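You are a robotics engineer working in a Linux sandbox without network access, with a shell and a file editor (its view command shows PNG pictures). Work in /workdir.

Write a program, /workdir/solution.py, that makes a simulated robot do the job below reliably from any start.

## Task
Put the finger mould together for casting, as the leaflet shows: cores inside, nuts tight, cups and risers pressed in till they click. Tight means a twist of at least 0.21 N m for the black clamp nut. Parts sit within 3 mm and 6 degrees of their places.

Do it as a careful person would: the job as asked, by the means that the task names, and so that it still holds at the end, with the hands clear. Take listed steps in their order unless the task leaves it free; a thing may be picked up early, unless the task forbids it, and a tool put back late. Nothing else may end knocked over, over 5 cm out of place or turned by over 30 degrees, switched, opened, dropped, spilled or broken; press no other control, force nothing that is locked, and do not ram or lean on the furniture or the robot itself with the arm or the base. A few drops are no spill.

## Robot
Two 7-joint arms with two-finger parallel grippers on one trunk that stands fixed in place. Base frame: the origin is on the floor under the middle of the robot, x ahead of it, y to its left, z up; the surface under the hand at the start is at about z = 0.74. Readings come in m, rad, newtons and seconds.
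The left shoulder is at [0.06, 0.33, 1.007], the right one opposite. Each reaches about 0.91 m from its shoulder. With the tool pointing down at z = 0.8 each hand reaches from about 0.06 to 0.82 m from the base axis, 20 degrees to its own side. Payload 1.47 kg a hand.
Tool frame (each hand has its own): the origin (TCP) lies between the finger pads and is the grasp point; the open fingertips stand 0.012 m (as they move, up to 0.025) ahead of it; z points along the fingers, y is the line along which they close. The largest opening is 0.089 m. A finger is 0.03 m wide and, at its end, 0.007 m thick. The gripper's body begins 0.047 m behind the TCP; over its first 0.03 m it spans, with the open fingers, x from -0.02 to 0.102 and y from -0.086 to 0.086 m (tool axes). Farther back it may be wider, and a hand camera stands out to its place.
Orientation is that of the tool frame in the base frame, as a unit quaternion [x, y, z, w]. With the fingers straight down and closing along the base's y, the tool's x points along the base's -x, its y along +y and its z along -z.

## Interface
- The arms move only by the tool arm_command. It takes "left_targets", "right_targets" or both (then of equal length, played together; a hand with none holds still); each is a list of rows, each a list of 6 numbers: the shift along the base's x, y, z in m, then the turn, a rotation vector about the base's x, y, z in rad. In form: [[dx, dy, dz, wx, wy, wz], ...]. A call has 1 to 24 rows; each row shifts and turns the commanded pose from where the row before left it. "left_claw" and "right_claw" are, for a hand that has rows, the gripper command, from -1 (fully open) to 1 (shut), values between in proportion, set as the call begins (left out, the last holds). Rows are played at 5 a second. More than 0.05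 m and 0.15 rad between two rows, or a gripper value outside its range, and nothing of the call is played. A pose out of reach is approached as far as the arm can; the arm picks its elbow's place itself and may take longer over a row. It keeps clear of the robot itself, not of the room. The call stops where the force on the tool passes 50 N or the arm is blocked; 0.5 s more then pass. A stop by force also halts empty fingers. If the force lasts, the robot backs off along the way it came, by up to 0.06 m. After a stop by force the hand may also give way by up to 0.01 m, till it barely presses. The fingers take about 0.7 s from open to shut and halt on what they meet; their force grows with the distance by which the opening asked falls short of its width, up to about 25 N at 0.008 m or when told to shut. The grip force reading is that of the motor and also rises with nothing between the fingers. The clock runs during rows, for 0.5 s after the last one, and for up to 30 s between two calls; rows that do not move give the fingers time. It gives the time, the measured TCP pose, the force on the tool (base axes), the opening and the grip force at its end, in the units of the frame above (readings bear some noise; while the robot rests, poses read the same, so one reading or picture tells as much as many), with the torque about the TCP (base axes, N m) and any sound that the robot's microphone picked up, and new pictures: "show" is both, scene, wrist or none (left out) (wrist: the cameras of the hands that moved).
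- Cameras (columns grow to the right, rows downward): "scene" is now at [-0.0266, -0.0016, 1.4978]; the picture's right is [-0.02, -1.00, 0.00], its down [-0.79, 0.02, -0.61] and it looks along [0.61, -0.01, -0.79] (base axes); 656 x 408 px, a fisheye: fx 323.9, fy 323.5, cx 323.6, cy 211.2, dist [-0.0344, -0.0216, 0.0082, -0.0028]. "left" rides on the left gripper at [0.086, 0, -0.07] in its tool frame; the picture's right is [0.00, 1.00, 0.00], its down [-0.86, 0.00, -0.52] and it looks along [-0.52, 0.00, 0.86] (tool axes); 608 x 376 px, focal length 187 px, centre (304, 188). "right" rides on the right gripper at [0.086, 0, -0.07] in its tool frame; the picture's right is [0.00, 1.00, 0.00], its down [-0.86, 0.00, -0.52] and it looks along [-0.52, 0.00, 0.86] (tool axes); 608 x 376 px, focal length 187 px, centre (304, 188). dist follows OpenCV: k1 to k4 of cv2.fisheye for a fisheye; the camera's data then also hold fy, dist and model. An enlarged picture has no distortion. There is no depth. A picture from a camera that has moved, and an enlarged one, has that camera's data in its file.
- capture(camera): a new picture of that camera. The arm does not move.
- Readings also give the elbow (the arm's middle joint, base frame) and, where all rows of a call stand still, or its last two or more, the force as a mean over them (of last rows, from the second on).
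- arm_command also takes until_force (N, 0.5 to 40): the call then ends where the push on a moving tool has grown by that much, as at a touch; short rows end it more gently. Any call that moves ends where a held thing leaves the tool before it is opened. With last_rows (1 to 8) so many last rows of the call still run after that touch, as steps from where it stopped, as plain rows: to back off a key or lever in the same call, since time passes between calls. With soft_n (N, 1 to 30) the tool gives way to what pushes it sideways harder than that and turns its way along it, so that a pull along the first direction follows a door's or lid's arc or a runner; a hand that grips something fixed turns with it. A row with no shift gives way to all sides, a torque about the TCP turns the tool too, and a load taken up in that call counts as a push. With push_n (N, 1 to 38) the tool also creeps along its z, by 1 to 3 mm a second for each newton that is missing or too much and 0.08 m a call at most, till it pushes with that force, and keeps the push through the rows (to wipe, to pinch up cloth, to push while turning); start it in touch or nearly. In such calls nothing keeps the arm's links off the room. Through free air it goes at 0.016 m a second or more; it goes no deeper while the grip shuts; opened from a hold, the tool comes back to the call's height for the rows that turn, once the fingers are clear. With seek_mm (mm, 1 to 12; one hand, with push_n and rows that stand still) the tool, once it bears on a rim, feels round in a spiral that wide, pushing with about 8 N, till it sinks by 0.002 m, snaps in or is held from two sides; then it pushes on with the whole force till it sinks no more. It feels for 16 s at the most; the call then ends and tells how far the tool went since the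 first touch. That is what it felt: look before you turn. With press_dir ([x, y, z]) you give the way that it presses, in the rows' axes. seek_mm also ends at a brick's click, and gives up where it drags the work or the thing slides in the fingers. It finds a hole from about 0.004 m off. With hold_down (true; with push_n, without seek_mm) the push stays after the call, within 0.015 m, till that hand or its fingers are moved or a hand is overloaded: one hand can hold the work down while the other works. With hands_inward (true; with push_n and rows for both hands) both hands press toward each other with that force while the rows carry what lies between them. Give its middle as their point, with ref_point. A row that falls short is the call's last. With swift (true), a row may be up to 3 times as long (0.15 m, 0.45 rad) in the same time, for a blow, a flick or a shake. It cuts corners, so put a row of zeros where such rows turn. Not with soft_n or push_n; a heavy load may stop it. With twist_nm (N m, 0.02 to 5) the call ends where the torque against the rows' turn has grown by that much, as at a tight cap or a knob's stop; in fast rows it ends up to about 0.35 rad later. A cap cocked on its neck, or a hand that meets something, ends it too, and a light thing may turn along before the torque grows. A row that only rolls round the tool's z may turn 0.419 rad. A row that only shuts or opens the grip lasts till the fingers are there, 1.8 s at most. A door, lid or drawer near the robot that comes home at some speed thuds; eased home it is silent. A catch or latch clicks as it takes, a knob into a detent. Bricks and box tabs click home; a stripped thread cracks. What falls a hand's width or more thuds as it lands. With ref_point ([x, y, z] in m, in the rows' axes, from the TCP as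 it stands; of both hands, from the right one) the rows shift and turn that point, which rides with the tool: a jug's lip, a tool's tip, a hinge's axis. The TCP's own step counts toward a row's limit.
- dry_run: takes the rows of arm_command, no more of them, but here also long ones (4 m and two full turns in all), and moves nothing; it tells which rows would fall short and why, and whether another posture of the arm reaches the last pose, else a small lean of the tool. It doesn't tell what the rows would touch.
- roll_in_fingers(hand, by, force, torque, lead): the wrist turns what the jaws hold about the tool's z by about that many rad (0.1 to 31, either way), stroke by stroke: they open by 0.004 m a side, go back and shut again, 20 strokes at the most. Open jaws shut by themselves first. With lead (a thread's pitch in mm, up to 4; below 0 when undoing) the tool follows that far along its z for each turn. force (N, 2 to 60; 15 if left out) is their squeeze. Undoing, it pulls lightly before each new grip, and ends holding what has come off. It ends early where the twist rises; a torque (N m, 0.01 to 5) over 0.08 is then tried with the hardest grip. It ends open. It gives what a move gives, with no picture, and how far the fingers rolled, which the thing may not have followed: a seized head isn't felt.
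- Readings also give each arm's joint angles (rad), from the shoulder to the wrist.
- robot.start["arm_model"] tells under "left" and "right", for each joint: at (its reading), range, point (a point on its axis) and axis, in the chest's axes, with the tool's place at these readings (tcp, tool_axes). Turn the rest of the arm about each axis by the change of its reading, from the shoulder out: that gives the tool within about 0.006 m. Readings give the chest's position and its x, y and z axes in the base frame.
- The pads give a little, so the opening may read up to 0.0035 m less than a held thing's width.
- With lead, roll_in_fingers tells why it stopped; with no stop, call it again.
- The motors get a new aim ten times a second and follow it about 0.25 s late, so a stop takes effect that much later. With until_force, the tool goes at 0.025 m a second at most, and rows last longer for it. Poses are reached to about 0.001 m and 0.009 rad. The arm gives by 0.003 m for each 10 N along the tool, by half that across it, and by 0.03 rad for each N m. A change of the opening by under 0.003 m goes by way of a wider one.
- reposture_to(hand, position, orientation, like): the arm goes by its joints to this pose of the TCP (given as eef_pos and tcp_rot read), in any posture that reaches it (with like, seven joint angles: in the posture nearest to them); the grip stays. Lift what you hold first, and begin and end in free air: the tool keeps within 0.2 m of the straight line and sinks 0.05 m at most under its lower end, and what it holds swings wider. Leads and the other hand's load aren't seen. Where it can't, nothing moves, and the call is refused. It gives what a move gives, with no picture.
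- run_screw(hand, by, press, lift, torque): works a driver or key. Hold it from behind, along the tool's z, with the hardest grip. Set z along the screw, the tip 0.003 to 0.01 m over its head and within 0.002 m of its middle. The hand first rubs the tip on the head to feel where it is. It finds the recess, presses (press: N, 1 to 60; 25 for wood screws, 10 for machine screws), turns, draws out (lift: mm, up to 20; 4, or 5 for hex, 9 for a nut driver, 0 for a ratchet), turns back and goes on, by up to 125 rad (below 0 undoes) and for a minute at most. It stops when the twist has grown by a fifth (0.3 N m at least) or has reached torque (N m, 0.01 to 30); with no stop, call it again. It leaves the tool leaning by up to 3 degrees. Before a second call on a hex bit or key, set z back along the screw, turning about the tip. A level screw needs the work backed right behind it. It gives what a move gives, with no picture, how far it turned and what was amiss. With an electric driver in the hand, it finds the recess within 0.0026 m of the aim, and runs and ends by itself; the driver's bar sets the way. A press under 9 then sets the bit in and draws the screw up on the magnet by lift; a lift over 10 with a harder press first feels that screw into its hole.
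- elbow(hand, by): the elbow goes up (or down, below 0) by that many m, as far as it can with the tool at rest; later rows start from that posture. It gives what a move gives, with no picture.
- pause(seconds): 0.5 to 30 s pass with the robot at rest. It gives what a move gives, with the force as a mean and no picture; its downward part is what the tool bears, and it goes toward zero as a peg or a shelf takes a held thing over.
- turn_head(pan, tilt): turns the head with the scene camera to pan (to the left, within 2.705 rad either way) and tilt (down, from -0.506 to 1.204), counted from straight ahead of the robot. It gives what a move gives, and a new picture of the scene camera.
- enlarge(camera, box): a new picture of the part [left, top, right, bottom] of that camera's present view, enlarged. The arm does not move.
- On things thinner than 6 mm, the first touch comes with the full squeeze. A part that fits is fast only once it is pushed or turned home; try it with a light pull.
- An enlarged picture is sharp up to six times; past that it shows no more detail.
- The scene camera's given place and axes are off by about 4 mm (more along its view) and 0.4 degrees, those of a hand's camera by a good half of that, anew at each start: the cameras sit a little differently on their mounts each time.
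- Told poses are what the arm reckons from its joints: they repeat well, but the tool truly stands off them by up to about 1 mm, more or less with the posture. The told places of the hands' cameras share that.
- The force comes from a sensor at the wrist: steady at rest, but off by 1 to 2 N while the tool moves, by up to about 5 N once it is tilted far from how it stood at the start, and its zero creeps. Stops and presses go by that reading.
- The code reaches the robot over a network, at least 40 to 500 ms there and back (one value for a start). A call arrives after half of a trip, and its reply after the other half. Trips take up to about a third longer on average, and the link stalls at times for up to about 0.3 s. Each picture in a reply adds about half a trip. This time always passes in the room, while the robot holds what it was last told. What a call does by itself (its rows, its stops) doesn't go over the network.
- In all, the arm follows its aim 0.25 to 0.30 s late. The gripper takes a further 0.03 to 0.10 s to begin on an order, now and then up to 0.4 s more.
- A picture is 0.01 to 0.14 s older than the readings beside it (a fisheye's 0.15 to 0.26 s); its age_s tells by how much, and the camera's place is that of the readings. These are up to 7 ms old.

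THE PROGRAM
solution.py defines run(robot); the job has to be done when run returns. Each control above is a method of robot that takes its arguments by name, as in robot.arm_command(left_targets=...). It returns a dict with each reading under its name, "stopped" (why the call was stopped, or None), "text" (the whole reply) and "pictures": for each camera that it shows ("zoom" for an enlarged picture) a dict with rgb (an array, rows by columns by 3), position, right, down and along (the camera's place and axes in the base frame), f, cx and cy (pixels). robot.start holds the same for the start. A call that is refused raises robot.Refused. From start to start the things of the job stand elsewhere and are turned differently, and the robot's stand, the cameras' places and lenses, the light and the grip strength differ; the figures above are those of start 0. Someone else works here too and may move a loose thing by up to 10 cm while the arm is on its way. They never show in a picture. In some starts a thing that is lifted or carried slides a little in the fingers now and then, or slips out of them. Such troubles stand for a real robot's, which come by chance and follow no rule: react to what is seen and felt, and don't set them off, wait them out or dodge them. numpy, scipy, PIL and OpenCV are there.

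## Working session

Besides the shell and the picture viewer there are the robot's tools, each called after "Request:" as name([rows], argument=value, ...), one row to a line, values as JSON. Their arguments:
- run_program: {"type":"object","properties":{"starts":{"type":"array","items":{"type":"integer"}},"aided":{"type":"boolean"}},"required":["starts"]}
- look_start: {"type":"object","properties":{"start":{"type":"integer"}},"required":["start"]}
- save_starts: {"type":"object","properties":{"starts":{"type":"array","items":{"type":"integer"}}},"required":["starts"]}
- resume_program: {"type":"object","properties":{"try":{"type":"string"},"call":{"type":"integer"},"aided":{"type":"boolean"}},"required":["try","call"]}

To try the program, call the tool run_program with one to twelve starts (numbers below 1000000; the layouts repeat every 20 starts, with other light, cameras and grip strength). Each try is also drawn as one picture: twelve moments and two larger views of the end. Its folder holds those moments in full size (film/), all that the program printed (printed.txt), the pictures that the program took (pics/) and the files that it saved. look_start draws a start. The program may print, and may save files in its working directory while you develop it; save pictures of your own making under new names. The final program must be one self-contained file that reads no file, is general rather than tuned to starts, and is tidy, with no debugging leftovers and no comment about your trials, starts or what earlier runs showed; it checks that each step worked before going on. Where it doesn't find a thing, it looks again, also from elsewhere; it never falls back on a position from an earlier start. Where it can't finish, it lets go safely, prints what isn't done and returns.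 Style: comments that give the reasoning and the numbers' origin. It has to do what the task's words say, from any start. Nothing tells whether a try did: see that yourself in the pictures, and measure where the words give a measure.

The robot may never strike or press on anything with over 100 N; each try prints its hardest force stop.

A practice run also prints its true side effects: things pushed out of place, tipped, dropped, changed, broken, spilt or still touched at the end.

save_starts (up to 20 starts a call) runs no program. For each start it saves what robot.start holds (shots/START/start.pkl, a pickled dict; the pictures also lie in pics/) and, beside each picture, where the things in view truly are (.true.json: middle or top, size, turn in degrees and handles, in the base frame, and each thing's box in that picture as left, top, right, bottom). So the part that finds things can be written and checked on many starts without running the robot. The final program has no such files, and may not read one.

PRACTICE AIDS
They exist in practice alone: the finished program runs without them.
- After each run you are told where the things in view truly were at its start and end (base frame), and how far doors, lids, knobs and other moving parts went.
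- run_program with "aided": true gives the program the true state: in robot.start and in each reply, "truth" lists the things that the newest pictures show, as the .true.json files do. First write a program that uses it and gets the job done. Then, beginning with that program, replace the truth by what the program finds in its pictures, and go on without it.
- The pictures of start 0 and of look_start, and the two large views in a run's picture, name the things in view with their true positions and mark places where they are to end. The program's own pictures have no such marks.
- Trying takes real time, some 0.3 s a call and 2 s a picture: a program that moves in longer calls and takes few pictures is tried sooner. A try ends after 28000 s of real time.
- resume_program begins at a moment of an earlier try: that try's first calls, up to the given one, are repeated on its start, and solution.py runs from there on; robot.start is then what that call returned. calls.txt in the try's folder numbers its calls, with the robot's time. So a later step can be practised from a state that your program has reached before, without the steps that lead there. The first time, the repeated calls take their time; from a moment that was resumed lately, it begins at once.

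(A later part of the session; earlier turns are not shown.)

```bash
cd /workdir; (python3 dev/t_find.py 0 1 2 3 4 5 6 7 8 9 > /tmp/a.txt 2>&1 &  python3 dev/t_find.py 10 11 12 13 14 15 16 17 18 19 >/tmp/b.txt 2>&1; wait); cut -c1-330 /tmp/a.txt /tmp/b.txt | sed "s/'//g"
```

```text
0 42s n=22 off [ 4.  5. -0.] min {lea: 1.0, rac: 0.73, cla: 0.85, nut: 0.76, cup: 0.65, was: 0.72, dow: 0.76, cor: 0.86} [] [[0.11, -0.49]]
1 38s n=25 off [-2.  5. -0.] min {lea: 1.0, rac: 0.82, cla: 0.86, nut: 0.76, cup: 0.78, was: 0.68, dow: 0.7, cor: 0.58} [core[-1, 1, 1] tilt 90/1 s0.58] [[0.2, -0.59], [0.1, -0.49], [0.3, -0.24], [0.3, -0.6]]
2 36s n=23 off [ 5. -2. -0.] min {lea: 1.0, rac: 0.84, cla: 0.87, nut: 0.69, cup: 0.79, was: 0.74, dow: 0.74, cor: 0.78} [] [[0.1, -0.49], [0.3, -0.24]]
3 34s n=22 off [-2. -9. -0.] min {lea: 1.0, rac: 0.79, cla: 0.83, nut: 0.75, cup: 0.56, was: 0.72, dow: 0.72, cor: 0.83} [core[-7, 0, 11] tilt 4/10 s0.86] [[0.1, -0.49]]
4 32s n=22 off [-1.  4. -0.] min {lea: 1.0, rac: 0.79, cla: 0.86, nut: 0.75, cup: 0.78, was: 0.74, dow: 0.76, cor: 0.83} [] [[0.1, -0.49]]
5 35s n=23 off [-3. -2. -0.] min {lea: 1.0, rac: 0.81, cla: 0.82, nut: 0.72, cup: 0.79, was: 0.73, dow: 0.74, cor: 0.79} [] [[0.09, -0.47], [0.29, -0.22]]
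6 34s n=24 off [ 7. -4. -0.] min {lea: 1.0, rac: 0.82, cla: 0.86, nut: 0.73, cup: 0.75, was: 0.74, dow: 0.74, cor: 0.57} [core[-1, 0, 3] tilt 172/26 s0.57] [[0.2, -0.57], [0.1, -0.48], [0.3, -0.23]]
7 32s n=23 off [ 3. -4. -0.] min {lea: 1.0, rac: 0.91, cla: 0.87, nut: 0.79, cup: 0.79, was: 0.72, dow: 0.65, cor: 0.81} [] [[0.1, -0.48], [0.3, -0.24]]
8 31s n=23 off [ 7.  0. -0.] min {lea: 1.0, rac: 0.87, cla: 0.89, nut: 0.79, cup: 0.79, was: 0.67, dow: 0.64, cor: 0.76} [] [[0.1, -0.49], [0.3, -0.23]]
9 26s n=23 off [ 1.  0. -0.] min {lea: 1.0, rac: 0.86, cla: 0.88, nut: 0.76, cup: 0.75, was: 0.51, dow: 0.69, cor: 0.78} [] [[0.08, -0.41], [0.28, -0.16]]
10 41s n=22 off [-2. -6. -0.] min {lea: 1.0, rac: 0.76, cla: 0.84, nut: 0.73, cup: 0.74, was: 0.65, dow: 0.68, cor: 0.81} [washer[-79, -164, 0] tilt 0/0 s0.65] [[0.21, -0.58], [0.1, -0.49]]
11 43s n=23 off [ 1.  1. -0.] min {lea: 1.0, rac: 0.85, cla: 0.87, nut: 0.76, cup: 0.73, was: 0.76, dow: 0.73, cor: 0.8} [core[-10, 7, 14] tilt 6/8 s0.80, cup[-5, 4, 9] tilt 0/0 s0.73] [[0.1, -0.52], [0.3, -0.26]]
12 41s n=23 off [ 6.  2. -0.] min {lea: 1.0, rac: 0.75, cla: 0.87, nut: 0.8, cup: 0.73, was: 0.66, dow: 0.68, cor: 0.76} [] [[0.1, -0.48], [0.3, -0.23]]
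13 28s n=24 off [-1.  8. -0.] min {lea: 1.0, rac: 0.82, cla: 0.86, nut: 0.58, cup: 0.69, was: 0.75, dow: 0.67, cor: 0.64} [core[-9, 6, 15] tilt 3/0 s0.64] [[0.06, -0.51], [0.26, -0.31], [0.26, -0.5]]
14 33s n=23 off [ 4. -7. -0.] min {lea: 1.0, rac: 0.81, cla: 0.87, nut: 0.76, cup: 0.69, was: 0.72, dow: 0.75, cor: 0.74} [] [[0.21, -0.57], [0.1, -0.48]]
15 29s n=23 off [-0. -1. -0.] min {lea: 1.0, rac: 0.82, cla: 0.79, nut: 0.77, cup: 0.79, was: 0.7, dow: 0.75, cor: 0.76} [core[-5, 3, 6] tilt 7/8 s0.84] [[0.21, -0.57], [0.1, -0.49]]
16 40s n=23 off [-4. -1. -0.] min {lea: 1.0, rac: 0.75, cla: 0.85, nut: 0.76, cup: 0.77, was: 0.7, dow: 0.79, cor: 0.74} [] [[0.21, -0.57], [0.1, -0.48]]
17 29s n=24 off [-1.  3. -0.] min {lea: 1.0, rac: 0.87, cla: 0.85, nut: 0.73, cup: 0.55, was: 0.77, dow: 0.74, cor: 0.75} [] [[0.22, -0.58], [0.11, -0.49], [0.31, -0.24]]
18 34s n=24 off [-8. -1. -0.] min {lea: 1.0, rac: 0.81, cla: 0.79, nut: 0.77, cup: 0.68, was: 0.63, dow: 0.7, cor: 0.75} [] [[0.11, -0.51], [0.31, -0.31], [0.31, -0.49]]
19 26s n=25 off [-0. -2. -0.] min {lea: 1.0, rac: 0.85, cla: 0.87, nut: 0.77, cup: 0.78, was: 0.62, dow: 0.77, cor: 0.82} [core[-3, 1, 5] tilt 4/6 s0.82] [[0.34, -0.6], [0.2, -0.58], [0.1, -0.49], [0.3, -0.29]]
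```

```bash
cd /workdir; cat src/h_job.py
```

```text
# ---------------------------------------------------------------------------
# The job.
# ---------------------------------------------------------------------------

class Step:
    """A step of the leaflet: the parts' places in the mould's frame, and how far over its place a part first
    meets its hole or stud (all in mm)."""

    def __init__(self, shape, places, height, entry):
        self.shape, self.entry = shape, entry * MM
        self.places = [pose(np.array([x, y, height]) * MM) for x, y in places]


# Cores lie with 1.3 mm between their heads and the halves, so that the grey half can come down past the heads.
LEAFLET_STEPS = [(ORANGE, [(0, 0)], 10, 56), (DOWEL, DOWEL_HOLES, 10, 16), (CORE, [(x, -8.9) for x in LANES], 26, 5),
                 (GREY, [(0, 0)], 26, 40), (WASHER, STUDS, 42, 24), (NUT, STUDS, 51, 15),
                 (CUP, CUP_HOLES, 35.5, 6.5), (RISER, RISER_HOLES, 35, 7)]
# A nut slides down its stud until it is this far over its seat; the studs are M8, with a pitch of 1.25 mm.
THREAD_START, PITCH = 7.8 * MM, 1.25 * MM
# The task asks for 0.21 N m; the rest allows for the error of the wrist's sensor. Weak fingers may only reach the less.
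TIGHT, JUST_TIGHT = 0.3, 0.24
# The studs' threads are thinner than their shanks; a half can catch on the step, 16 mm under their tops.
THREAD_LENGTH = 16 * MM
# A part counts as home within this height of its place: half of what the task allows.
HOME = 1.5 * MM
MOST_MISHAPS = 10


def rests_on(upper, lower):
    """Whether a part of one thing lies over another, so that the other can't be lifted."""
    skin = upper.skin
    roof = Terrain([lower]).under(skin)
    over = roof > TABLE + MM
    return over.sum() > 2 and np.all(skin[over, 2] > roof[over] - 2.5 * MM)


class Job:
    def __init__(self, robot):
        self.room, self.troubles = Room(robot), (Mishap, robot.Refused)
        self.steps = [Step(*step) for step in LEAFLET_STEPS]
        # Tool poses that have gone wrong, with a cost for trying them again.
        self.shunned = []
        # After a mishap the table must be looked at anew, above all for the kind of part last handled.
        self.stale, self.handled = False, None

    @property
    def carrier(self):
        return next((hand for hand in self.room.hands.values() if hand.load), None)

    def begin(self):
        for hand in self.room.hands.values():
            if not hand.calibrate():
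                hand.park(self.room.terrain())
                hand.calibrate()
        self.room.survey()
        self.room.align()

    def do(self, step):
        """Fill the places of one step. After a mishap the table is looked at anew."""
        mishaps = 0
        while step.places:
            try:
                self.advance(step)
            except self.troubles as mishap:
                mishaps += 1
                print(f"{step.shape.name}: {mishap}")
                if mishaps > MOST_MISHAPS:
                    raise
                self.stale = True

    def advance(self, step):
        room = self.room
        if self.carrier:
            self.put_away(self.carrier)
        if self.stale or len(self.parts(step)) < len(step.places):
            room.survey()
            if self.stale and self.handled not in (None, step.shape):
                room.hunt(self.handled)
            if self.stale or not self.parts(step):
                room.hunt(step.shape)
            self.stale = False
        for core in [part for part in room.loose if part.shape is CORE and part.eye is not None]:
            if not room.inspect(core) and step.shape is CORE:
                raise Mishap("a core isn't where it seemed to be")
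        if not self.parts(step):
            raise Mishap("none is to be seen")
        part, place = self.choose(step)
        if place is None:
            self.move_aside(part)
        else:
            self.bring(part, step, place)
            room.add(step.shape, place)
            step.places[:] = [other for other in step.places if other is not place]
            print(f"{step.shape.name} is in place")

    def parts(self, step):
        return [part for part in self.room.loose if part.shape is step.shape]

    def planner(self, shape, place, without=(), shunning=()):
        room = self.room
        goal = None if place is None else room.mould @ place
        return Planner(shape, goal, room.terrain(without), lambda: room.spots(without, shunning), self.shunned)

    def shut_in(self, part):
        """Whether the mould, as it grows until this part's turn, will leave the hand no good room to take it."""
        room = self.room
        if np.min(GREY.distance(carry(inverse(room.mould), part.skin))) > 0.06:
            return False
        earlier = takewhile(lambda step: step.shape is not part.shape, self.steps)
        coming = [Thing(step.shape, room.mould @ place) for step in earlier for place in step.places]
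        now, then = (Planner(part.shape, None, Terrain(room.fixtures + room.assembly + more), None, ()).grasps(part.pose)[0].min()
                     for more in ([], coming))
        return then > max(CROWDING[0], now + CROWDING[1])

    def burdens(self, part, place=None):
        """The loose parts that lie on this one, or where it is to go."""
        fitted = np.empty((0, 3)) if place is None else Thing(part.shape, self.room.mould @ place).skin
        return [other for other in self.room.loose if other is not part
                and (rests_on(other, part) or np.any(Terrain([other]).under(fitted, 2) > fitted[:, 2] - MM))]

    def crowders(self, part, place=None):
        """The loose parts that are in the way of what a hand would do if none of them were there."""
        planner = self.planner(part.shape, place, self.room.loose)
        take = planner.take(part.pose)
        moves = (take, planner.put(take.hand, take.grip)) if np.isfinite(take.cost) else ()
        return [other for move in moves for other in self.room.loose if other is not part
                and crowding(move.tool[None], move.grip, SLACK_TO_TAKE, Terrain([other]))[0] > CROWDING[1]]

    def movable(self, parts, depth=2):
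        """One of these parts that can be moved; failing that, one that is in their way; or None."""
        for part in parts:
            if not self.burdens(part) and np.isfinite(self.planner(part.shape, None, [part]).take(part.pose).cost):
                return part
        hindering = [other for part in parts for other in self.burdens(part) + self.crowders(part)] if depth else []
        return self.movable(hindering, depth - 1) if hindering else None

    def choose(self, step):
        """The next part and its place; or, with no place, a part that is in the way."""
        parts, places = self.parts(step), step.places
        costs = np.array([[self.planner(step.shape, place, [part]).take(part.pose).cost + 50 * bool(self.burdens(part, place))
                           for place in places] for part in parts])
        count = min(costs.shape)
        pairings = [list(zip(rows, columns)) for rows in permutations(range(len(parts)), count)
                    for columns in permutations(range(len(places)), count)]
        pairs = min(pairings, key=lambda pairs: sum(min(costs[pair], 1e3) for pair in pairs))
        # Of the best pairing, a lying part goes first, while the mould still has room for a leaning hand.
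        i, k = min(pairs, key=lambda pair: costs[pair] - 15 * (step.shape is not CORE and parts[pair[0]].pose[2, 2] < 0.7))
        hindering = self.burdens(parts[i], places[k]) + list(filter(self.shut_in, self.room.loose))
        if np.isinf(costs[i, k]):
            hindering += [other for part in parts for other in self.crowders(part, places[k])]
        other = self.movable(hindering)
        if other:
            return other, None
        if np.isinf(costs[i, k]):
            self.shunned.clear()
            for part in parts:
                self.room.doubt(part)
            raise Mishap("no hand can get at it")
        return parts[i], places[k]

    def move_aside(self, part):
        print(f"moving a {part.shape.name} out of the way")
        shunning = [(part.middle, 0.1), (self.room.mould[:3, 3], 0.16 + part.shape.radius)]
        hand = self.take(part, None, shunning)
        self.set_down(hand, self.planner(part.shape, None, (), shunning).put(hand.name, hand.load.grip))

    def put_away(self, hand):
        hand.lift(0.03)
        self.set_down(hand, self.planner(hand.load.shape, None).put(hand.name, hand.load.grip))

    def bring(self, part, step, place):
        """Take a part to its place, over as many changes of grip as that needs."""
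        half, off = part.shape in (ORANGE, GREY), np.linalg.norm((part.pose - self.room.mould @ place)[:2, 3])
        if half and off < 4 * MM and self.press_home(part.shape, place):
            # It has fallen onto the studs.
            self.room.loose.remove(part)
            return
        if half and off > 0.12:
            # A half hides what is under it, so the mould is looked at beforehand, by the hand that will bring it.
            planner = self.planner(part.shape, place, [part])
            move = planner.take(part.pose)
            move = planner.put(move.hand, move.grip)
            if move.final:
                # From 0.06 m further along the mould and 0.15 m up, both its ends are in the picture.
                hand, terrain = self.room.use(move.hand), self.room.terrain()
                hand.travel(hand.above(move.tool @ pose(0.06 * EX), 0.15, terrain), terrain, OPEN)
                self.room.sight_mould(hand)
        for _ in range(6):
            hand = self.take(part, place)
            for _ in range(3):
                move = self.planner(part.shape, place).put(hand.name, hand.load.grip)
                if not move.final:
                    part = self.set_down(hand, move)
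                    break
                if self.put_in(hand, move, step):
                    return
            else:
                raise Mishap("the mould wasn't found")
        raise Mishap("no good grip was found")

    def reachable(self, hand, move, onward=None):
        """Ask the arm itself; what it can't do is left out of later plans."""
        stops = [shifted(move.tool, 0.05 * EZ), move.tool]
        for last in (move, onward) if onward else (move,):
            stops += [] if last is move else [stops[0], shifted(last.tool, 0.05 * EZ), last.tool]
            if not hand.reaches(stops):
                hand.raise_elbow(0.01)
                if not hand.reaches(stops):
                    self.shunned.append((hand.name, last.tool, np.inf))
                    return False
        return True

    def take(self, part, place, shunning=()):
        """Look at a part from over its grasp, take it and lift it clear. Returns the hand."""
        room, shape, looked = self.room, part.shape, None
        self.handled, unsure, inspected = shape, shape is CORE and part.eye is not None, False
        for _ in range(12):
            if unsure:
                part, unsure, inspected = room.inspect(part), False, True
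                if part is None:
                    raise Mishap("it isn't where it seemed to be")
            planner = self.planner(shape, place, [part], shunning)
            move = planner.take(part.pose, looked)
            if np.isinf(move.cost):
                raise Mishap("no hand can get at it")
            hand = room.use(move.hand)
            if not self.reachable(hand, move, planner.put(move.hand, move.grip)):
                continue
            if looked == hand.name:
                break
            hand.travel(hand.above(move.tool, 0.05, room.terrain()), room.terrain(), OPEN)
            seen = room.sight(hand, part)
            if seen.score > (SEEN if inspected or shape.radius > 0.05 else SURE):
                part, looked = room.confirm(part, seen), hand.name
            elif inspected:
                self.shunned.append((hand.name, move.tool, 3))
                raise Mishap("it can't be seen from over its grasp")
            else:
                unsure = True
        else:
            raise Mishap("no grasp is in reach")
        terrain, grip = room.terrain(), move.grip
        opening = grip.width + 2 * SLACK_TO_TAKE
        hand.travel(shifted(move.tool, (hand.aim[2, 3] - move.tool[2, 3]) * EZ), terrain, opening)
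        hand.go(shifted(move.tool, 0.022 * EZ))
        unloaded = hand.read("contact_force")[2]
        hand.play(steps(hand.aim, move.tool, 4 * MM), until_force=TOUCH)
        if hand.pose[2, 3] < move.tool[2, 3] + 2 * MM:
            hand.claw(0)
        if not -4 * MM < hand.opening - grip.width < 3.2 * MM:
            self.shunned.append((hand.name, move.tool, 3))
            self.let_go(hand, opening)
            room.doubt(part)
            raise Mishap("the fingers didn't close on it")
        # The pads centre the part and square it up; it keeps its place along and across them.
        off = inverse(move.tool) @ hand.pose
        hand.load = Load(shape, grip, grip.G @ pose(off[:3, 3] * [1, 0, 1], turn(rotvec(off[:3, :3]) * EY)))
        room.loose.remove(part)
        room.vacated.append(part)
        hand.lift(max(0.02, hand.lack(hand.aim[None], room.terrain(), 15 * MM)[0]))
        # No part weighs over 1.9 N. With twice that, something else has come up with it.
        if unloaded - hand.read("contact_force")[2] > 3.8:
            self.shunned.append((hand.name, move.tool, 10))
            hand.play(steps(hand.aim, move.tool, 4 * MM))
            room.loose.append(room.doubt(part))
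            self.let_go(hand, opening)
            raise Mishap("it is caught in something")
        return hand

    def let_go(self, hand, opening):
        hand.load = None
        hand.claw(opening)
        hand.lift(max(0.05, hand.lack(hand.aim[None], self.room.terrain(), 10 * MM)[0]))

    def find_in_hand(self, hand):
        """Measure how the part sits between the pads. One camera tells its distance badly, so it is
        taken to be where it was gripped, unless it fits the picture clearly better as having slid."""
        load = hand.load
        view = hand.look(Thing(load.shape, hand.pose @ inverse(load.G)).corners)
        T, axes, pads = view.tool @ inverse(load.G), view.tool[:3, :3], carry(load.G, 0.018 * EZ)
        found = fit(load.shape, T, [view], (1 * MM, 0.4 * MM, 0.4 * MM), (0.01, 0.02, 0.01), 2 * MM, axes, pads)
        if found.score < 0.85:
            starts = [shifted(turned(T, axes[:, 1] * pitch, carry(T, pads)), -drop * EZ)
                      for pitch in (0, 0.06, -0.06, 0.14, -0.14) for drop in (0, 3 * MM, 6 * MM)]
            slipped = best([fit(load.shape, start, [view], (3 * MM, 0.4 * MM, 2 * MM), (0.01, 0.08, 0.01), 3 * MM, axes, pads)
                            for start in starts])
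            found = slipped if slipped.score > found.score + 0.06 else found
        if found.score > 0.4:
            load.G = inverse(found.pose) @ view.tool

    def lower(self, hand, T, entry, beyond=1.5 * MM):
        """Feel down to the tool pose T, most slowly where the part enters. Returns how far short it ends."""
        start, mouth, inside, end = (shifted(T, height * EZ) for height in (entry + 8 * MM, entry + 2 * MM, max(entry - 3 * MM, 0), -beyond))
        hand.go(start)
        hand.play(steps(start, mouth, 2 * MM) + steps(mouth, inside, MM) + steps(inside, end, 3 * MM if entry > 0.01 else MM), until_force=TOUCH)
        return hand.pose[2, 3] - T[2, 3]

    def set_down(self, hand, move):
        """Leave the load on a free place. Returns it as a thing."""
        room, load = self.room, hand.load
        if np.isinf(move.cost) or not self.reachable(hand, move):
            raise Mishap("no free place to set it down is in reach")
        hand.travel(hand.above(move.tool, 0.02, room.terrain()), room.terrain())
        self.find_in_hand(hand)
        if self.lower(hand, move.T @ load.G, 0, 3 * MM) > 5 * MM:
            self.shunned.append((hand.name, move.tool, np.inf))
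            raise Mishap("something stands where it was to be set down")
        T = levelled(load.shape, move.T)
        part = Thing(load.shape, shifted(T, (bottom(load.shape, move.T) - bottom(load.shape, T)) * EZ))
        # A core tips off its head or rolls as it is let go, so how it lies has to be seen anew.
        room.loose.append(room.doubt(part) if load.shape is CORE else part)
        self.let_go(hand, load.grip.width + 2 * SLACK_TO_LEAVE)
        return part

    def approach(self, hand, place, step):
        """Bring the load over its place. Returns False if the mould has been moved."""
        room, half = self.room, step.shape in (ORANGE, GREY)

        def hover():
            return hand.above(room.mould @ place @ hand.load.grip.G, step.entry + 0.012, room.terrain())

        # A half hides what is under it, so it first stops beside the mould.
        stops = [hand.above(shifted(hover(), side * room.mould[:3, 1]), 0, room.terrain()) for side in ((0.16, -0.16) if half else (0,))]
        hand.travel(min(stops, key=lambda T: Posture(hand.shoulder, hand.drawn_in(T)).strain + 30 * T[2, 3] + 3 * T[0, 3]), room.terrain())
        if not room.sight_mould(hand, rough=half):
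            return False
        if half:
            hand.travel(hover(), room.terrain())
        return True

    def put_in(self, hand, move, step):
        """Fit the load into the mould. Returns False, with the part still held, if the mould has been moved."""
        room, load, shape = self.room, hand.load, step.shape
        place = inverse(room.mould) @ move.T
        for attempt in range(4):
            if not self.approach(hand, place, step):
                return False
            self.find_in_hand(hand)
            T, hover, hand.sounds = room.mould @ place @ load.G, hand.aim, ""
            touch = self.lower(hand, T, step.entry, 0.5 * MM if shape is CORE else 1.5 * MM)
            if self.seat(hand, T, step, attempt):
                self.let_go(hand, load.grip.width + 2 * SLACK_TO_LEAVE)
                if shape is not NUT:
                    self.check(hand, shape, place)
                return True
            print(f"the {shape.name} stopped {(hand.pose[2, 3] - T[2, 3]) / MM:.1f} mm short of home")
            # Where a peg met the top of the mould tells how far down it sits in the fingers.
            if shape in (DOWEL, CUP, RISER) and abs(touch - step.entry) < 5 * MM:
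                load.G = shifted(load.G, (touch - step.entry) * EZ)
            hand.lift(max(hover[2, 3] - hand.aim[2, 3], 5 * MM))
        self.shunned.append((hand.name, move.tool, 3))
        raise Mishap("it wouldn't go in")

    def seat(self, hand, T, step, attempt):
        """Bring a lowered part toward the tool pose T. Returns whether it may be let go, and is fast if it must be."""
        shape, half = step.shape, step.shape in (ORANGE, GREY)
        # Once a half is past the studs' step, more pushing at one ear would only wedge it. A washer that is
        # on its stud slides down best when it is let go.
        allowed = step.entry - THREAD_LENGTH - 3 * MM if half else {
            WASHER: step.entry - 7 * MM, NUT: THREAD_START + 2.5 * MM, CUP: 3.5 * MM, RISER: 3.5 * MM}.get(shape, HOME)

        def entered():
            return hand.pose[2, 3] - T[2, 3] < allowed or "snap" in hand.sounds

        # A part that has caught on a rim is felt into its hole. A core has none, and would only be dragged.
        for _ in range(0 if shape is CORE else 2 if half or attempt else 1):
            if not entered():
                hand.seek(6, 3 + attempt // 2)
        return entered() and (self.tighten(hand) if shape is NUT else self.press(hand) if shape in (CUP, RISER) else True)

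    def press_home(self, shape, place):
        """Work a half down that hangs askew on the studs. It wedges at a slant of 0.075 rad (1.2 mm of play over
        16 mm), and only a push on its higher end frees it. So the shut fingers feel how high the ends stand,
        then press them by turns, each to 4 mm under the other. Returns whether both have come home."""
        room, heights = self.room, np.full(2, np.inf)
        tips = carry(room.mould @ place, np.array([(55, 20, 16), (-55, 20, 16)]) * MM)
        for count in range(12):
            end, feeling = heights.argmax(), count < 2
            hand = room.vantage(tips[end], 0.09, room.mould[:3, 1], (0,))
            home = pose(tips[end] + ahead(0) * EZ, hand.aim[:3, :3])
            hand.go(shifted(home, min(0.065, heights[end] + 0.012) * EZ), 0)
            goal = -MM if feeling else heights[1 - end] - 4 * MM
            hand.play(steps(hand.aim, shifted(home, goal * EZ), 3 * MM), until_force=TOUCH if feeling else 12)
            if not feeling and hand.pose[2, 3] - home[2, 3] > max(goal + 4 * MM, HOME):
                hand.seek(8, 3)
            heights[end] = hand.pose[2, 3] - home[2, 3]
            hand.go(shifted(home, 0.065 * EZ))
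            if heights.max() < HOME:
                return True
        return False

    def press(self, hand):
        """Press a cup or a riser in until it clicks."""
        for force in (12, 22):
            hand.play(steps(hand.aim, shifted(hand.aim, -(3 + 0.3 * force) * MM * EZ), MM), until_force=force)
            if "snap" in hand.sounds:
                return True
        return False

    def tighten(self, hand):
        """Spin a nut down until the twist at the wrist shows it tight. One that binds before it has run
        two thirds of its thread sits askew; it is spun off again. Returns whether it is tight on its seat."""
        load, hand.load, rolled = hand.load, None, 0
        for torque in [TIGHT] * 5 + [JUST_TIGHT] * 2:
            reply = hand.roll(31, torque=torque, lead=PITCH / MM)
            rolled += reply["fingers rolled"]
            if "torque asked for" in (reply["stopped"] or ""):
                break
        else:
            self.let_go(hand, 0.04)
            raise Mishap("the nut didn't come tight")
        if rolled / (2 * np.pi) * PITCH > THREAD_START * 2 / 3:
            return True
        for _ in range(3):
            hand.roll(-31, torque=2 * TIGHT, lead=-PITCH / MM)
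            if hand.opening < load.grip.width + 3 * MM:
                hand.load = load
                return False
        self.let_go(hand, 0.04)
        raise Mishap("the nut is stuck on its stud")

    def check(self, hand, shape, place):
        """See that a part has stayed in its place; if it hasn't, it counts as loose again."""
        room = self.room
        meant = Thing(shape, room.mould @ place)
        view = hand.look(meant.corners)
        loose = 2 * MM if shape is CORE else (0.7 * MM, 0.7 * MM, 3 * MM)
        starts = [shifted(meant.pose, rise * EZ) for rise in (0, 3 * MM)]
        found = best([fit(shape, T, [view], loose, (0.04, 0.04, 0.1), 2 * MM, others=room.assembly) for T in starts])
        # One camera tells distance badly, so a part counts as raised or askew only if that fits clearly better.
        home = fit(shape, meant.pose, [view], (MM, MM, 0.3 * MM), (0.01, 0.01, 0.1), 2 * MM, others=room.assembly)
        found = found if found.score > home.score + 0.07 else home
        off, angle = np.linalg.norm(found.middle - meant.middle), np.linalg.norm(between(found.pose[:3, 2], EZ))
        if shape in (ORANGE, GREY):
            # A picture can't tell the last 2 mm, and a wedged half stays so; the fingers can.
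            if self.press_home(shape, place):
                return
        elif found.score > SEEN and off < 2.6 * MM and angle < 0.07:
            return
        room.loose.append(room.doubt(found))
        raise Mishap("it doesn't lie in its place")

    def end(self):
        """Set down what is still held, and take the hands away."""
        try:
            if self.carrier:
                self.put_away(self.carrier)
        except self.troubles as trouble:
            print(f"a part couldn't be set down: {trouble}")
        for hand in self.room.hands.values():
            try:
                hand.park(self.room.terrain())
            except self.troubles as trouble:
                print(f"the {hand.name} hand couldn't be taken away: {trouble}")


def run(robot):
    job = Job(robot)
    try:
        job.begin()
        for step in job.steps:
            job.do(step)
    except job.troubles as trouble:
        print(f"giving up: {trouble}")
    job.end()
    left = [f"{len(step.places)} x {step.shape.name}" for step in job.steps if step.places]
    print("not done: " + ", ".join(left) if left else "the mould is together")
```

```bash
cd /workdir; cat dev/stress.py; cat dev/dbg.py | cut -c1-260
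```

```text
# ======================= STRESS: forced drops =======================
_D = dict(plan={}, count={}, at=None, rng=None)
_travel = Hand.travel
def _tr(hand, T, terrain, opening=None):
    if hand.load and gap(hand.aim, T)[0] > 0.08:
        name = hand.load.shape.name; k = _D['count'][name] = _D['count'].get(name, -1) + 1
        if _D['plan'].get(name) == k: _D['at'] = _D['rng'].uniform(0.25, 0.75 if "half" in name else 1.0)
    return _travel(hand, T, terrain, opening)
Hand.travel = _tr
_play2 = Hand.play
def _pl2(hand, poses, opening=None, **feel):
    if _D['at'] is None or not hand.load: return _play2(hand, poses, opening, **feel)
    k, _D['at'] = max(1, min(int(_D['at'] * len(poses)), len(poses) - 1)), None
    _play2(hand, poses[:k], opening); print(f"FORCED DROP {hand.load.shape.name} row {k}/{len(poses)} at {np.round(hand.pose[:3, 3], 3).tolist()}")
    _play2(hand, poses[k:k + 2], hand.load.grip.width + 0.012); hand.claw(0)
Hand.play = _pl2
_do = Job.do
def _do2(job, step):
    try: _do(job, step)
    except job.troubles as e:
        print("STEP FAILED", step.shape.name, e)
        if step.shape in (ORANGE, GREY) or _S['t'] > 2500: raise
Job.do = _do2
_adv2 = Job.advance
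def _adv3(job, step, mishaps):
    if _S['t'] > 2500: raise RuntimeError("debug time cap")
    return _adv2(job, step, mishaps)
Job.advance = _adv3
MOST_MISHAPS = 6
_run2 = run
def run(robot):
    rng = _D['rng'] = np.random.default_rng(int(robot.start["pictures"]["scene"]["rgb"][::7, ::7].astype(int).sum()))
    kinds = [s for s in COUNTS]; w = np.array([COUNTS[s] for s in kinds], float) ** 0.5
    for i in rng.choice(len(kinds), _DROPS, replace=False, p=w / w.sum()): _D['plan'][kinds[i].name] = int(rng.integers(COUNTS[kinds[i]]))
    _log("PLAN", _D['plan']); _run2(robot)
_DROPS = 3


# ======================= DEBUG =======================
import time as _time, pickle as _pickle, io as _io, traceback as _tb, base64 as _b64, zlib as _zlib
np.set_printoptions(precision=2, suppress=True, linewidth=200)
_S = dict(t=0, n=0, view=None, k=0, truth=[], depth=0)
def _log(*a):
    with open("log.txt", "a") as f: f.write(f"{_S['t']:6.0f} c{_S['n']:<4d}" + " " * _S['depth'] + " ".join(str(x) for x in a) + "\n")
_print = print
def print(*a):
    _log("PRINT", *a)
    if "in place" not in str(a[0]): _print(*a)
class _Robot:
    def __init__(self, robot): self._r, self.start, self.Refused = robot, robot.start, robot.Refused
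    def __getattr__(self, name):
        def call(**k):
            try: r = getattr(self._r, name)(**k)
            except self.Refused as e:
                _S['n'] += 1; _log("REFUSED", name, str(e)[:200]); raise
            _S['n'] += 1; _S['t'] = r.get("time_s", _S['t'])
            if r.get("truth"): _S['truth'] = r["truth"]
            if r.get("stopped") or r.get("heard"): _log("  .", name, str(r.get("stopped"))[:170], "heard", r.get("heard"))
            if name == "dry_run" and "fall short" in r["text"]: _log("  . dry", r["text"][:260])
            if name == "roll_in_fingers" or "seek_mm" in k: _log("  .", " ".join(l for l in r["text"].split("\n") if not l.startswith(("left_", "right_", "chest", "head", "time")))[:330])
            return r
        return call
def _sh(T): return f"{np.round(T[:3,3]*1000,1)} yaw {np.degrees(yaw_of(T)):.1f} z {np.round(T[:3,2],3).tolist()}"
def _true(thing):
    key = {"orange half": "orange", "grey half": "grey", "dowel": "dowel", "clamp plate": "plate", "rack": "board"}.get(thing.shape.name, thing.shape.name)
    c = [t for t in _S['truth'] if key in t.get("name", "") and not (key == "dowel" and "block" in t["name"])]
    c = [np.array(t.get("centre", t.get("middle", [9, 9, 9]))) - thing.middle for t in c]
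    return f"true{-min(c, key=np.linalg.norm) * 1000}" if c else ""
def _draw(tag, things, view=None, others=()):
    view = view or _S['view']; im = view.rgb.copy()
    for f in things:
        p, t, w = view.edges(f.shape, f.pose, others)
        for q, ww in zip(view.project(p), w): cv2.circle(im, (int(q[0]*16), int(q[1]*16)), 16, (0, 255, 0) if ww > .9 else (255, 0, 255), -1, cv2.LINE_AA, 4)
    _S['k'] += 1; name = f"d{_S['n']:04d}_{tag}.jpg".replace(" ", "_")
    cv2.putText(im, name[1:-4], (4, 14), 0, .5, (255, 255, 0), 1); cv2.imwrite(name, im[..., ::-1], [1, 85])
def _dump(name, obj):
    class P(_pickle.Pickler):
        def persistent_id(self, o):
            if isinstance(o, _Robot): return "robot"
            if isinstance(o, Search) or isinstance(o, list) and len(o) == 8 and isinstance(o[0], dict) and "rgb" in o[0]: return "_RESUME"
            if isinstance(o, type) and o.__name__ == "Refused": return "Mishap"
            if isinstance(o, Shape): return next((k for k, v in globals().items() if v is o and k.isupper()), None)
            if isinstance(o, Grip): return next((s.name, g.index(o)) for s, g in GRIPS.items() if o in g)
        def reducer_override(self, o):
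            if isinstance(o, Thing): return Thing, (o.shape, o.pose, o.score, o.eye)
            if isinstance(o, View): return _view, ({k: v for k, v in o.__dict__.items() if k not in ("slopes", "faint", "rgb")}, cv2.imencode(".png", o.rgb)[1])
            if o is _view or isinstance(o, type) and globals().get(o.__name__) is o: return eval, ("__import__('builtins')._G[%r]" % o.__name__,)
            return NotImplemented
    with open(name, "wb") as f: P(f).dump(obj)
def _view(d, png):
    v = View.__new__(View); v.__dict__.update(d); v.rgb = cv2.imdecode(png, 1); return v
def _load(data, robot=None):
    import builtins; builtins._G = globals()
    class U(_pickle.Unpickler):
        def persistent_load(self, k): return robot if k == "robot" else globals()[k] if isinstance(k, str) else next(g for s, g in GRIPS.items() if s.name == k[0])[k[1]]
    return U(_io.BytesIO(data)).load()
def _wrap(cls, name, before=None, after=None):
    f = getattr(cls, name)
    def g(*a, **k):
        memo = before(*a, **k) if before else None; _S['depth'] += 1; c = _time.process_time()
        try: r = f(*a, **k)
        finally: _S['depth'] -= 1
        _S['cpu'] = _time.process_time() - c
        if after: after(r, memo, *a, **k)
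        return r
    setattr(cls, name, g)
_wrap(Hand, "look", after=lambda r, m, *a, **k: _S.update(view=r))
_wrap(Hand, "calibrate", after=lambda r, m, h: _log("calibrate", h.name, r, (inverse(h.told) @ h.camera)[:3, 3] * 1000))
def _stock(r, m, room, search):
    view = search.view
    _log(f"stock cpu {_S['cpu']:.0f}", " ".join(f"{t.shape.name}:{t.score:.2f}" for t in room.things)); _draw("survey", [t for t in room.things if t.shape.name != "clutter"], view)
_wrap(Room, "take_stock", after=_stock)
_wrap(Room, "align", after=lambda r, m, room: _log("stand", room.stand[:3, 3] * 1000, rotvec(room.stand[:3, :3]) * 1000))
_wrap(Room, "comb", before=lambda room, s: _log("comb", s.name))
_wrap(Room, "hunt", before=lambda room, s: _log("HUNT", s.name))
_wrap(Search, "leftovers", after=lambda r, m, *a: _log("leftovers", np.round(r, 3).tolist()))
_wrap(Job, "press_home", after=lambda r, m, *a: _log("press_home", r))
_ma = match_anyhow
def match_anyhow(shape, point, views, others, guesses=()):
    c = _time.process_time(); r = _ma(shape, point, views, others, guesses); _log(f"anyhow {r.score:.2f} cpu {_time.process_time() - c:.0f}"); _draw("any_" + shape.name, [r], views[0], others)
    _dump(f"v{_S['n']:04d}a.pkl", dict(kind="any", views=views, point=point, thing=guesses[0], found=r, others=others, truth=_S['truth'])); return r
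_wrap(Room, "sight", after=lambda r, m, room, h, t: (_log(f"sight {r.shape.name} {r.score:.2f}"), _draw("sight_" + r.shape.name, [r])) if r.score < SURE else 0)
_wrap(Room, "find_near", after=lambda r, m, room, h, s, c, half: (_log("find_near", s.name, c, r), _draw("near", room.loose[-1:] if r else [])))
def _confirm(room, thing, found):
    _log(f"seen {thing.shape.name} {found.score:.2f} {_sh(found.pose)} moved {(found.middle - thing.middle) * 1000} {_true(found)}"); _draw("seen_" + thing.shape.name, [found])
    _dump(f"v{_S['n']:04d}.pkl", dict(kind="seen", view=_S['view'], thing=thing, found=found, others=room.around(thing), truth=_S['truth']))
_wrap(Room, "confirm", before=_confirm)
_match = match
def match(thing, view, others):
    r = _match(thing, view, others); _S['match'] = r
    if thing.shape in (PLATE, ORANGE, GREY, RACK, BLOCK):
        _log(f"match {thing.shape.name} {r.score:.2f} {_sh(r.pose)} moved {(r.middle - thing.middle) * 1000} {_true(r)}"); _draw("match_" + thing.shape.name, [r], view, others)
        _dump(f"v{_S['n']:04d}m.pkl", dict(kind="match", view=view, thing=thing, found=r, others=others, truth=_S['truth']))
    return r
_rm = roll_merit
def roll_merit(core, view, others):
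    r = _rm(core, view, others); _S.setdefault('rm', []).append(r)
    return r
_mc = match_core
def match_core(*a):
    r = _mc(*a); _log("roll", np.reshape(_S.pop('rm'), (-1, 2)).sum(1).round(2).tolist()); return r
_fit = fit
def fit(*a, **k):
    r = _fit(*a, **k); _S.setdefault('fits', []).append(r); del _S['fits'][:-60]; return r
def _inhand(r, G, job, hand):
    d = G @ inverse(hand.load.G); v = _S['view']; T = v.tool @ inverse(hand.load.G); D = inverse(G) @ hand.load.G
    sc = min(_S['fits'], key=lambda f: sum(gap(f.pose, T))).score
    _log(f"in hand {sc:.2f} shift {-D[:3, 3] * 1000} turn {-rotvec(D[:3, :3]) * 1000} open {hand.opening} {_true(Thing(hand.load.shape, T))}"); _draw("hand_" + hand.load.shape.name, [Thing(hand.load.shape, T)])
    _dump(f"v{_S['n']:04d}h.pkl", dict(kind="hand", view=v, G=G, found=Thing(hand.load.shape, T, sc), grip=hand.load.grip, truth=_S['truth']))
_wrap(Job, "find_in_hand", before=lambda job, hand: hand.load.G, after=_inhand)
_wrap(Job, "lower", before=lambda job, hand, *a: hand.read('moment'), after=lambda r, m, job, hand, T, *a: _log(f"lower short {r * 1000:.1f} off {(hand.pose[:2, 3] - T[:2, 3]) * 1000} F {hand.read('contact_force')} M {m} {hand.read('moment')}"))
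_wrap(Job, "take", before=lambda job, part, *a: _log("TAKE", part.shape.name, _sh(part.pose)), after=lambda h, m, *a: _log("took", h.name, "F", h.read("contact_force"), "grip", GRIPS[h.load.shape].index(h.load.grip), "open", h.opening, f"cpu {_S['cpu']:.1f}"))
_play = Hand.play
def _pl(hand, poses, opening=None, **feel):
    r = _play(hand, poses, opening, **feel)
    if feel and not hand.load and (r["stopped"] or hand.opening < .003): _log("  . empty, z", round(hand.pose[2, 3] * 1000, 1), "short", (hand.pose[:3, 3] - poses[-1][:3, 3]) * 1000, "F", hand.read("contact_force"))
    if "out of reach" in r["text"]: _log("  . SHORT", [l for l in r["text"].split("\n") if "out of reach" in l][0][-110:])
    return r
Hand.play = _pl
_wrap(Job, "set_down", before=lambda job, h, m: _log("SET DOWN", _sh(m.T), f"cost {m.cost:.1f} tool", _sh(m.tool)))
_wrap(Job, "put_in", before=lambda job, h, m, s: _log("PUT IN", f"cost {m.cost:.1f} tool", _sh(m.tool)))
_wrap(Job, "press", after=lambda r, m, job, h: _log("press", r, h.pose[2, 3] * 1000, h.read('contact_force')))
_wrap(Job, "tighten", after=lambda r, m, job, h: _log("tightened", r, h.pose[2, 3] * 1000))
_check = Job.check
def _chk(job, hand, shape, place):
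    try: return _check(job, hand, shape, place)
    finally:
        f = best(_S["fits"][-3:]); m = Thing(shape, job.room.mould @ place)
        _log(f"check {f.score:.2f} off {(f.middle - m.middle) * 1000} z {f.pose[:3, 2]} {_true(m)}"); _draw("check_" + shape.name, [f], others=job.room.assembly)
        _dump(f"v{_S['n']:04d}c.pkl", dict(kind="check", view=_S['view'], thing=m, found=f, others=job.room.assembly, truth=_S['truth']))
Job.check = _chk
def _adv(job, step, mishaps):
    for h in job.room.hands.values(): h.state.pop("pictures", None); h.state.pop("truth", None)
    _log("ADVANCE", step.shape.name); _dump(f"s{_S['n']:04d}.pkl", (job, _S['n']))
_wrap(Job, "advance", before=_adv)
_RESUME = None
_run = run
def run(robot):
    global Job
    robot = _Robot(robot)
    if _RESUME and robot.start["time_s"] > 1:
        job, _S['n'] = _load(_zlib.decompress(_b64.b64decode(_RESUME)), robot)
        job.troubles = (Mishap, robot.Refused); Job.begin = lambda self: None; Job.__new__ = lambda cls, *a: job; Job.__init__ = lambda *a: None
    try: _run(robot)
    except Exception: _log(_tb.format_exc()); _print(_tb.format_exc()[-600:])
    _log("END cpu", _time.process_time())
```

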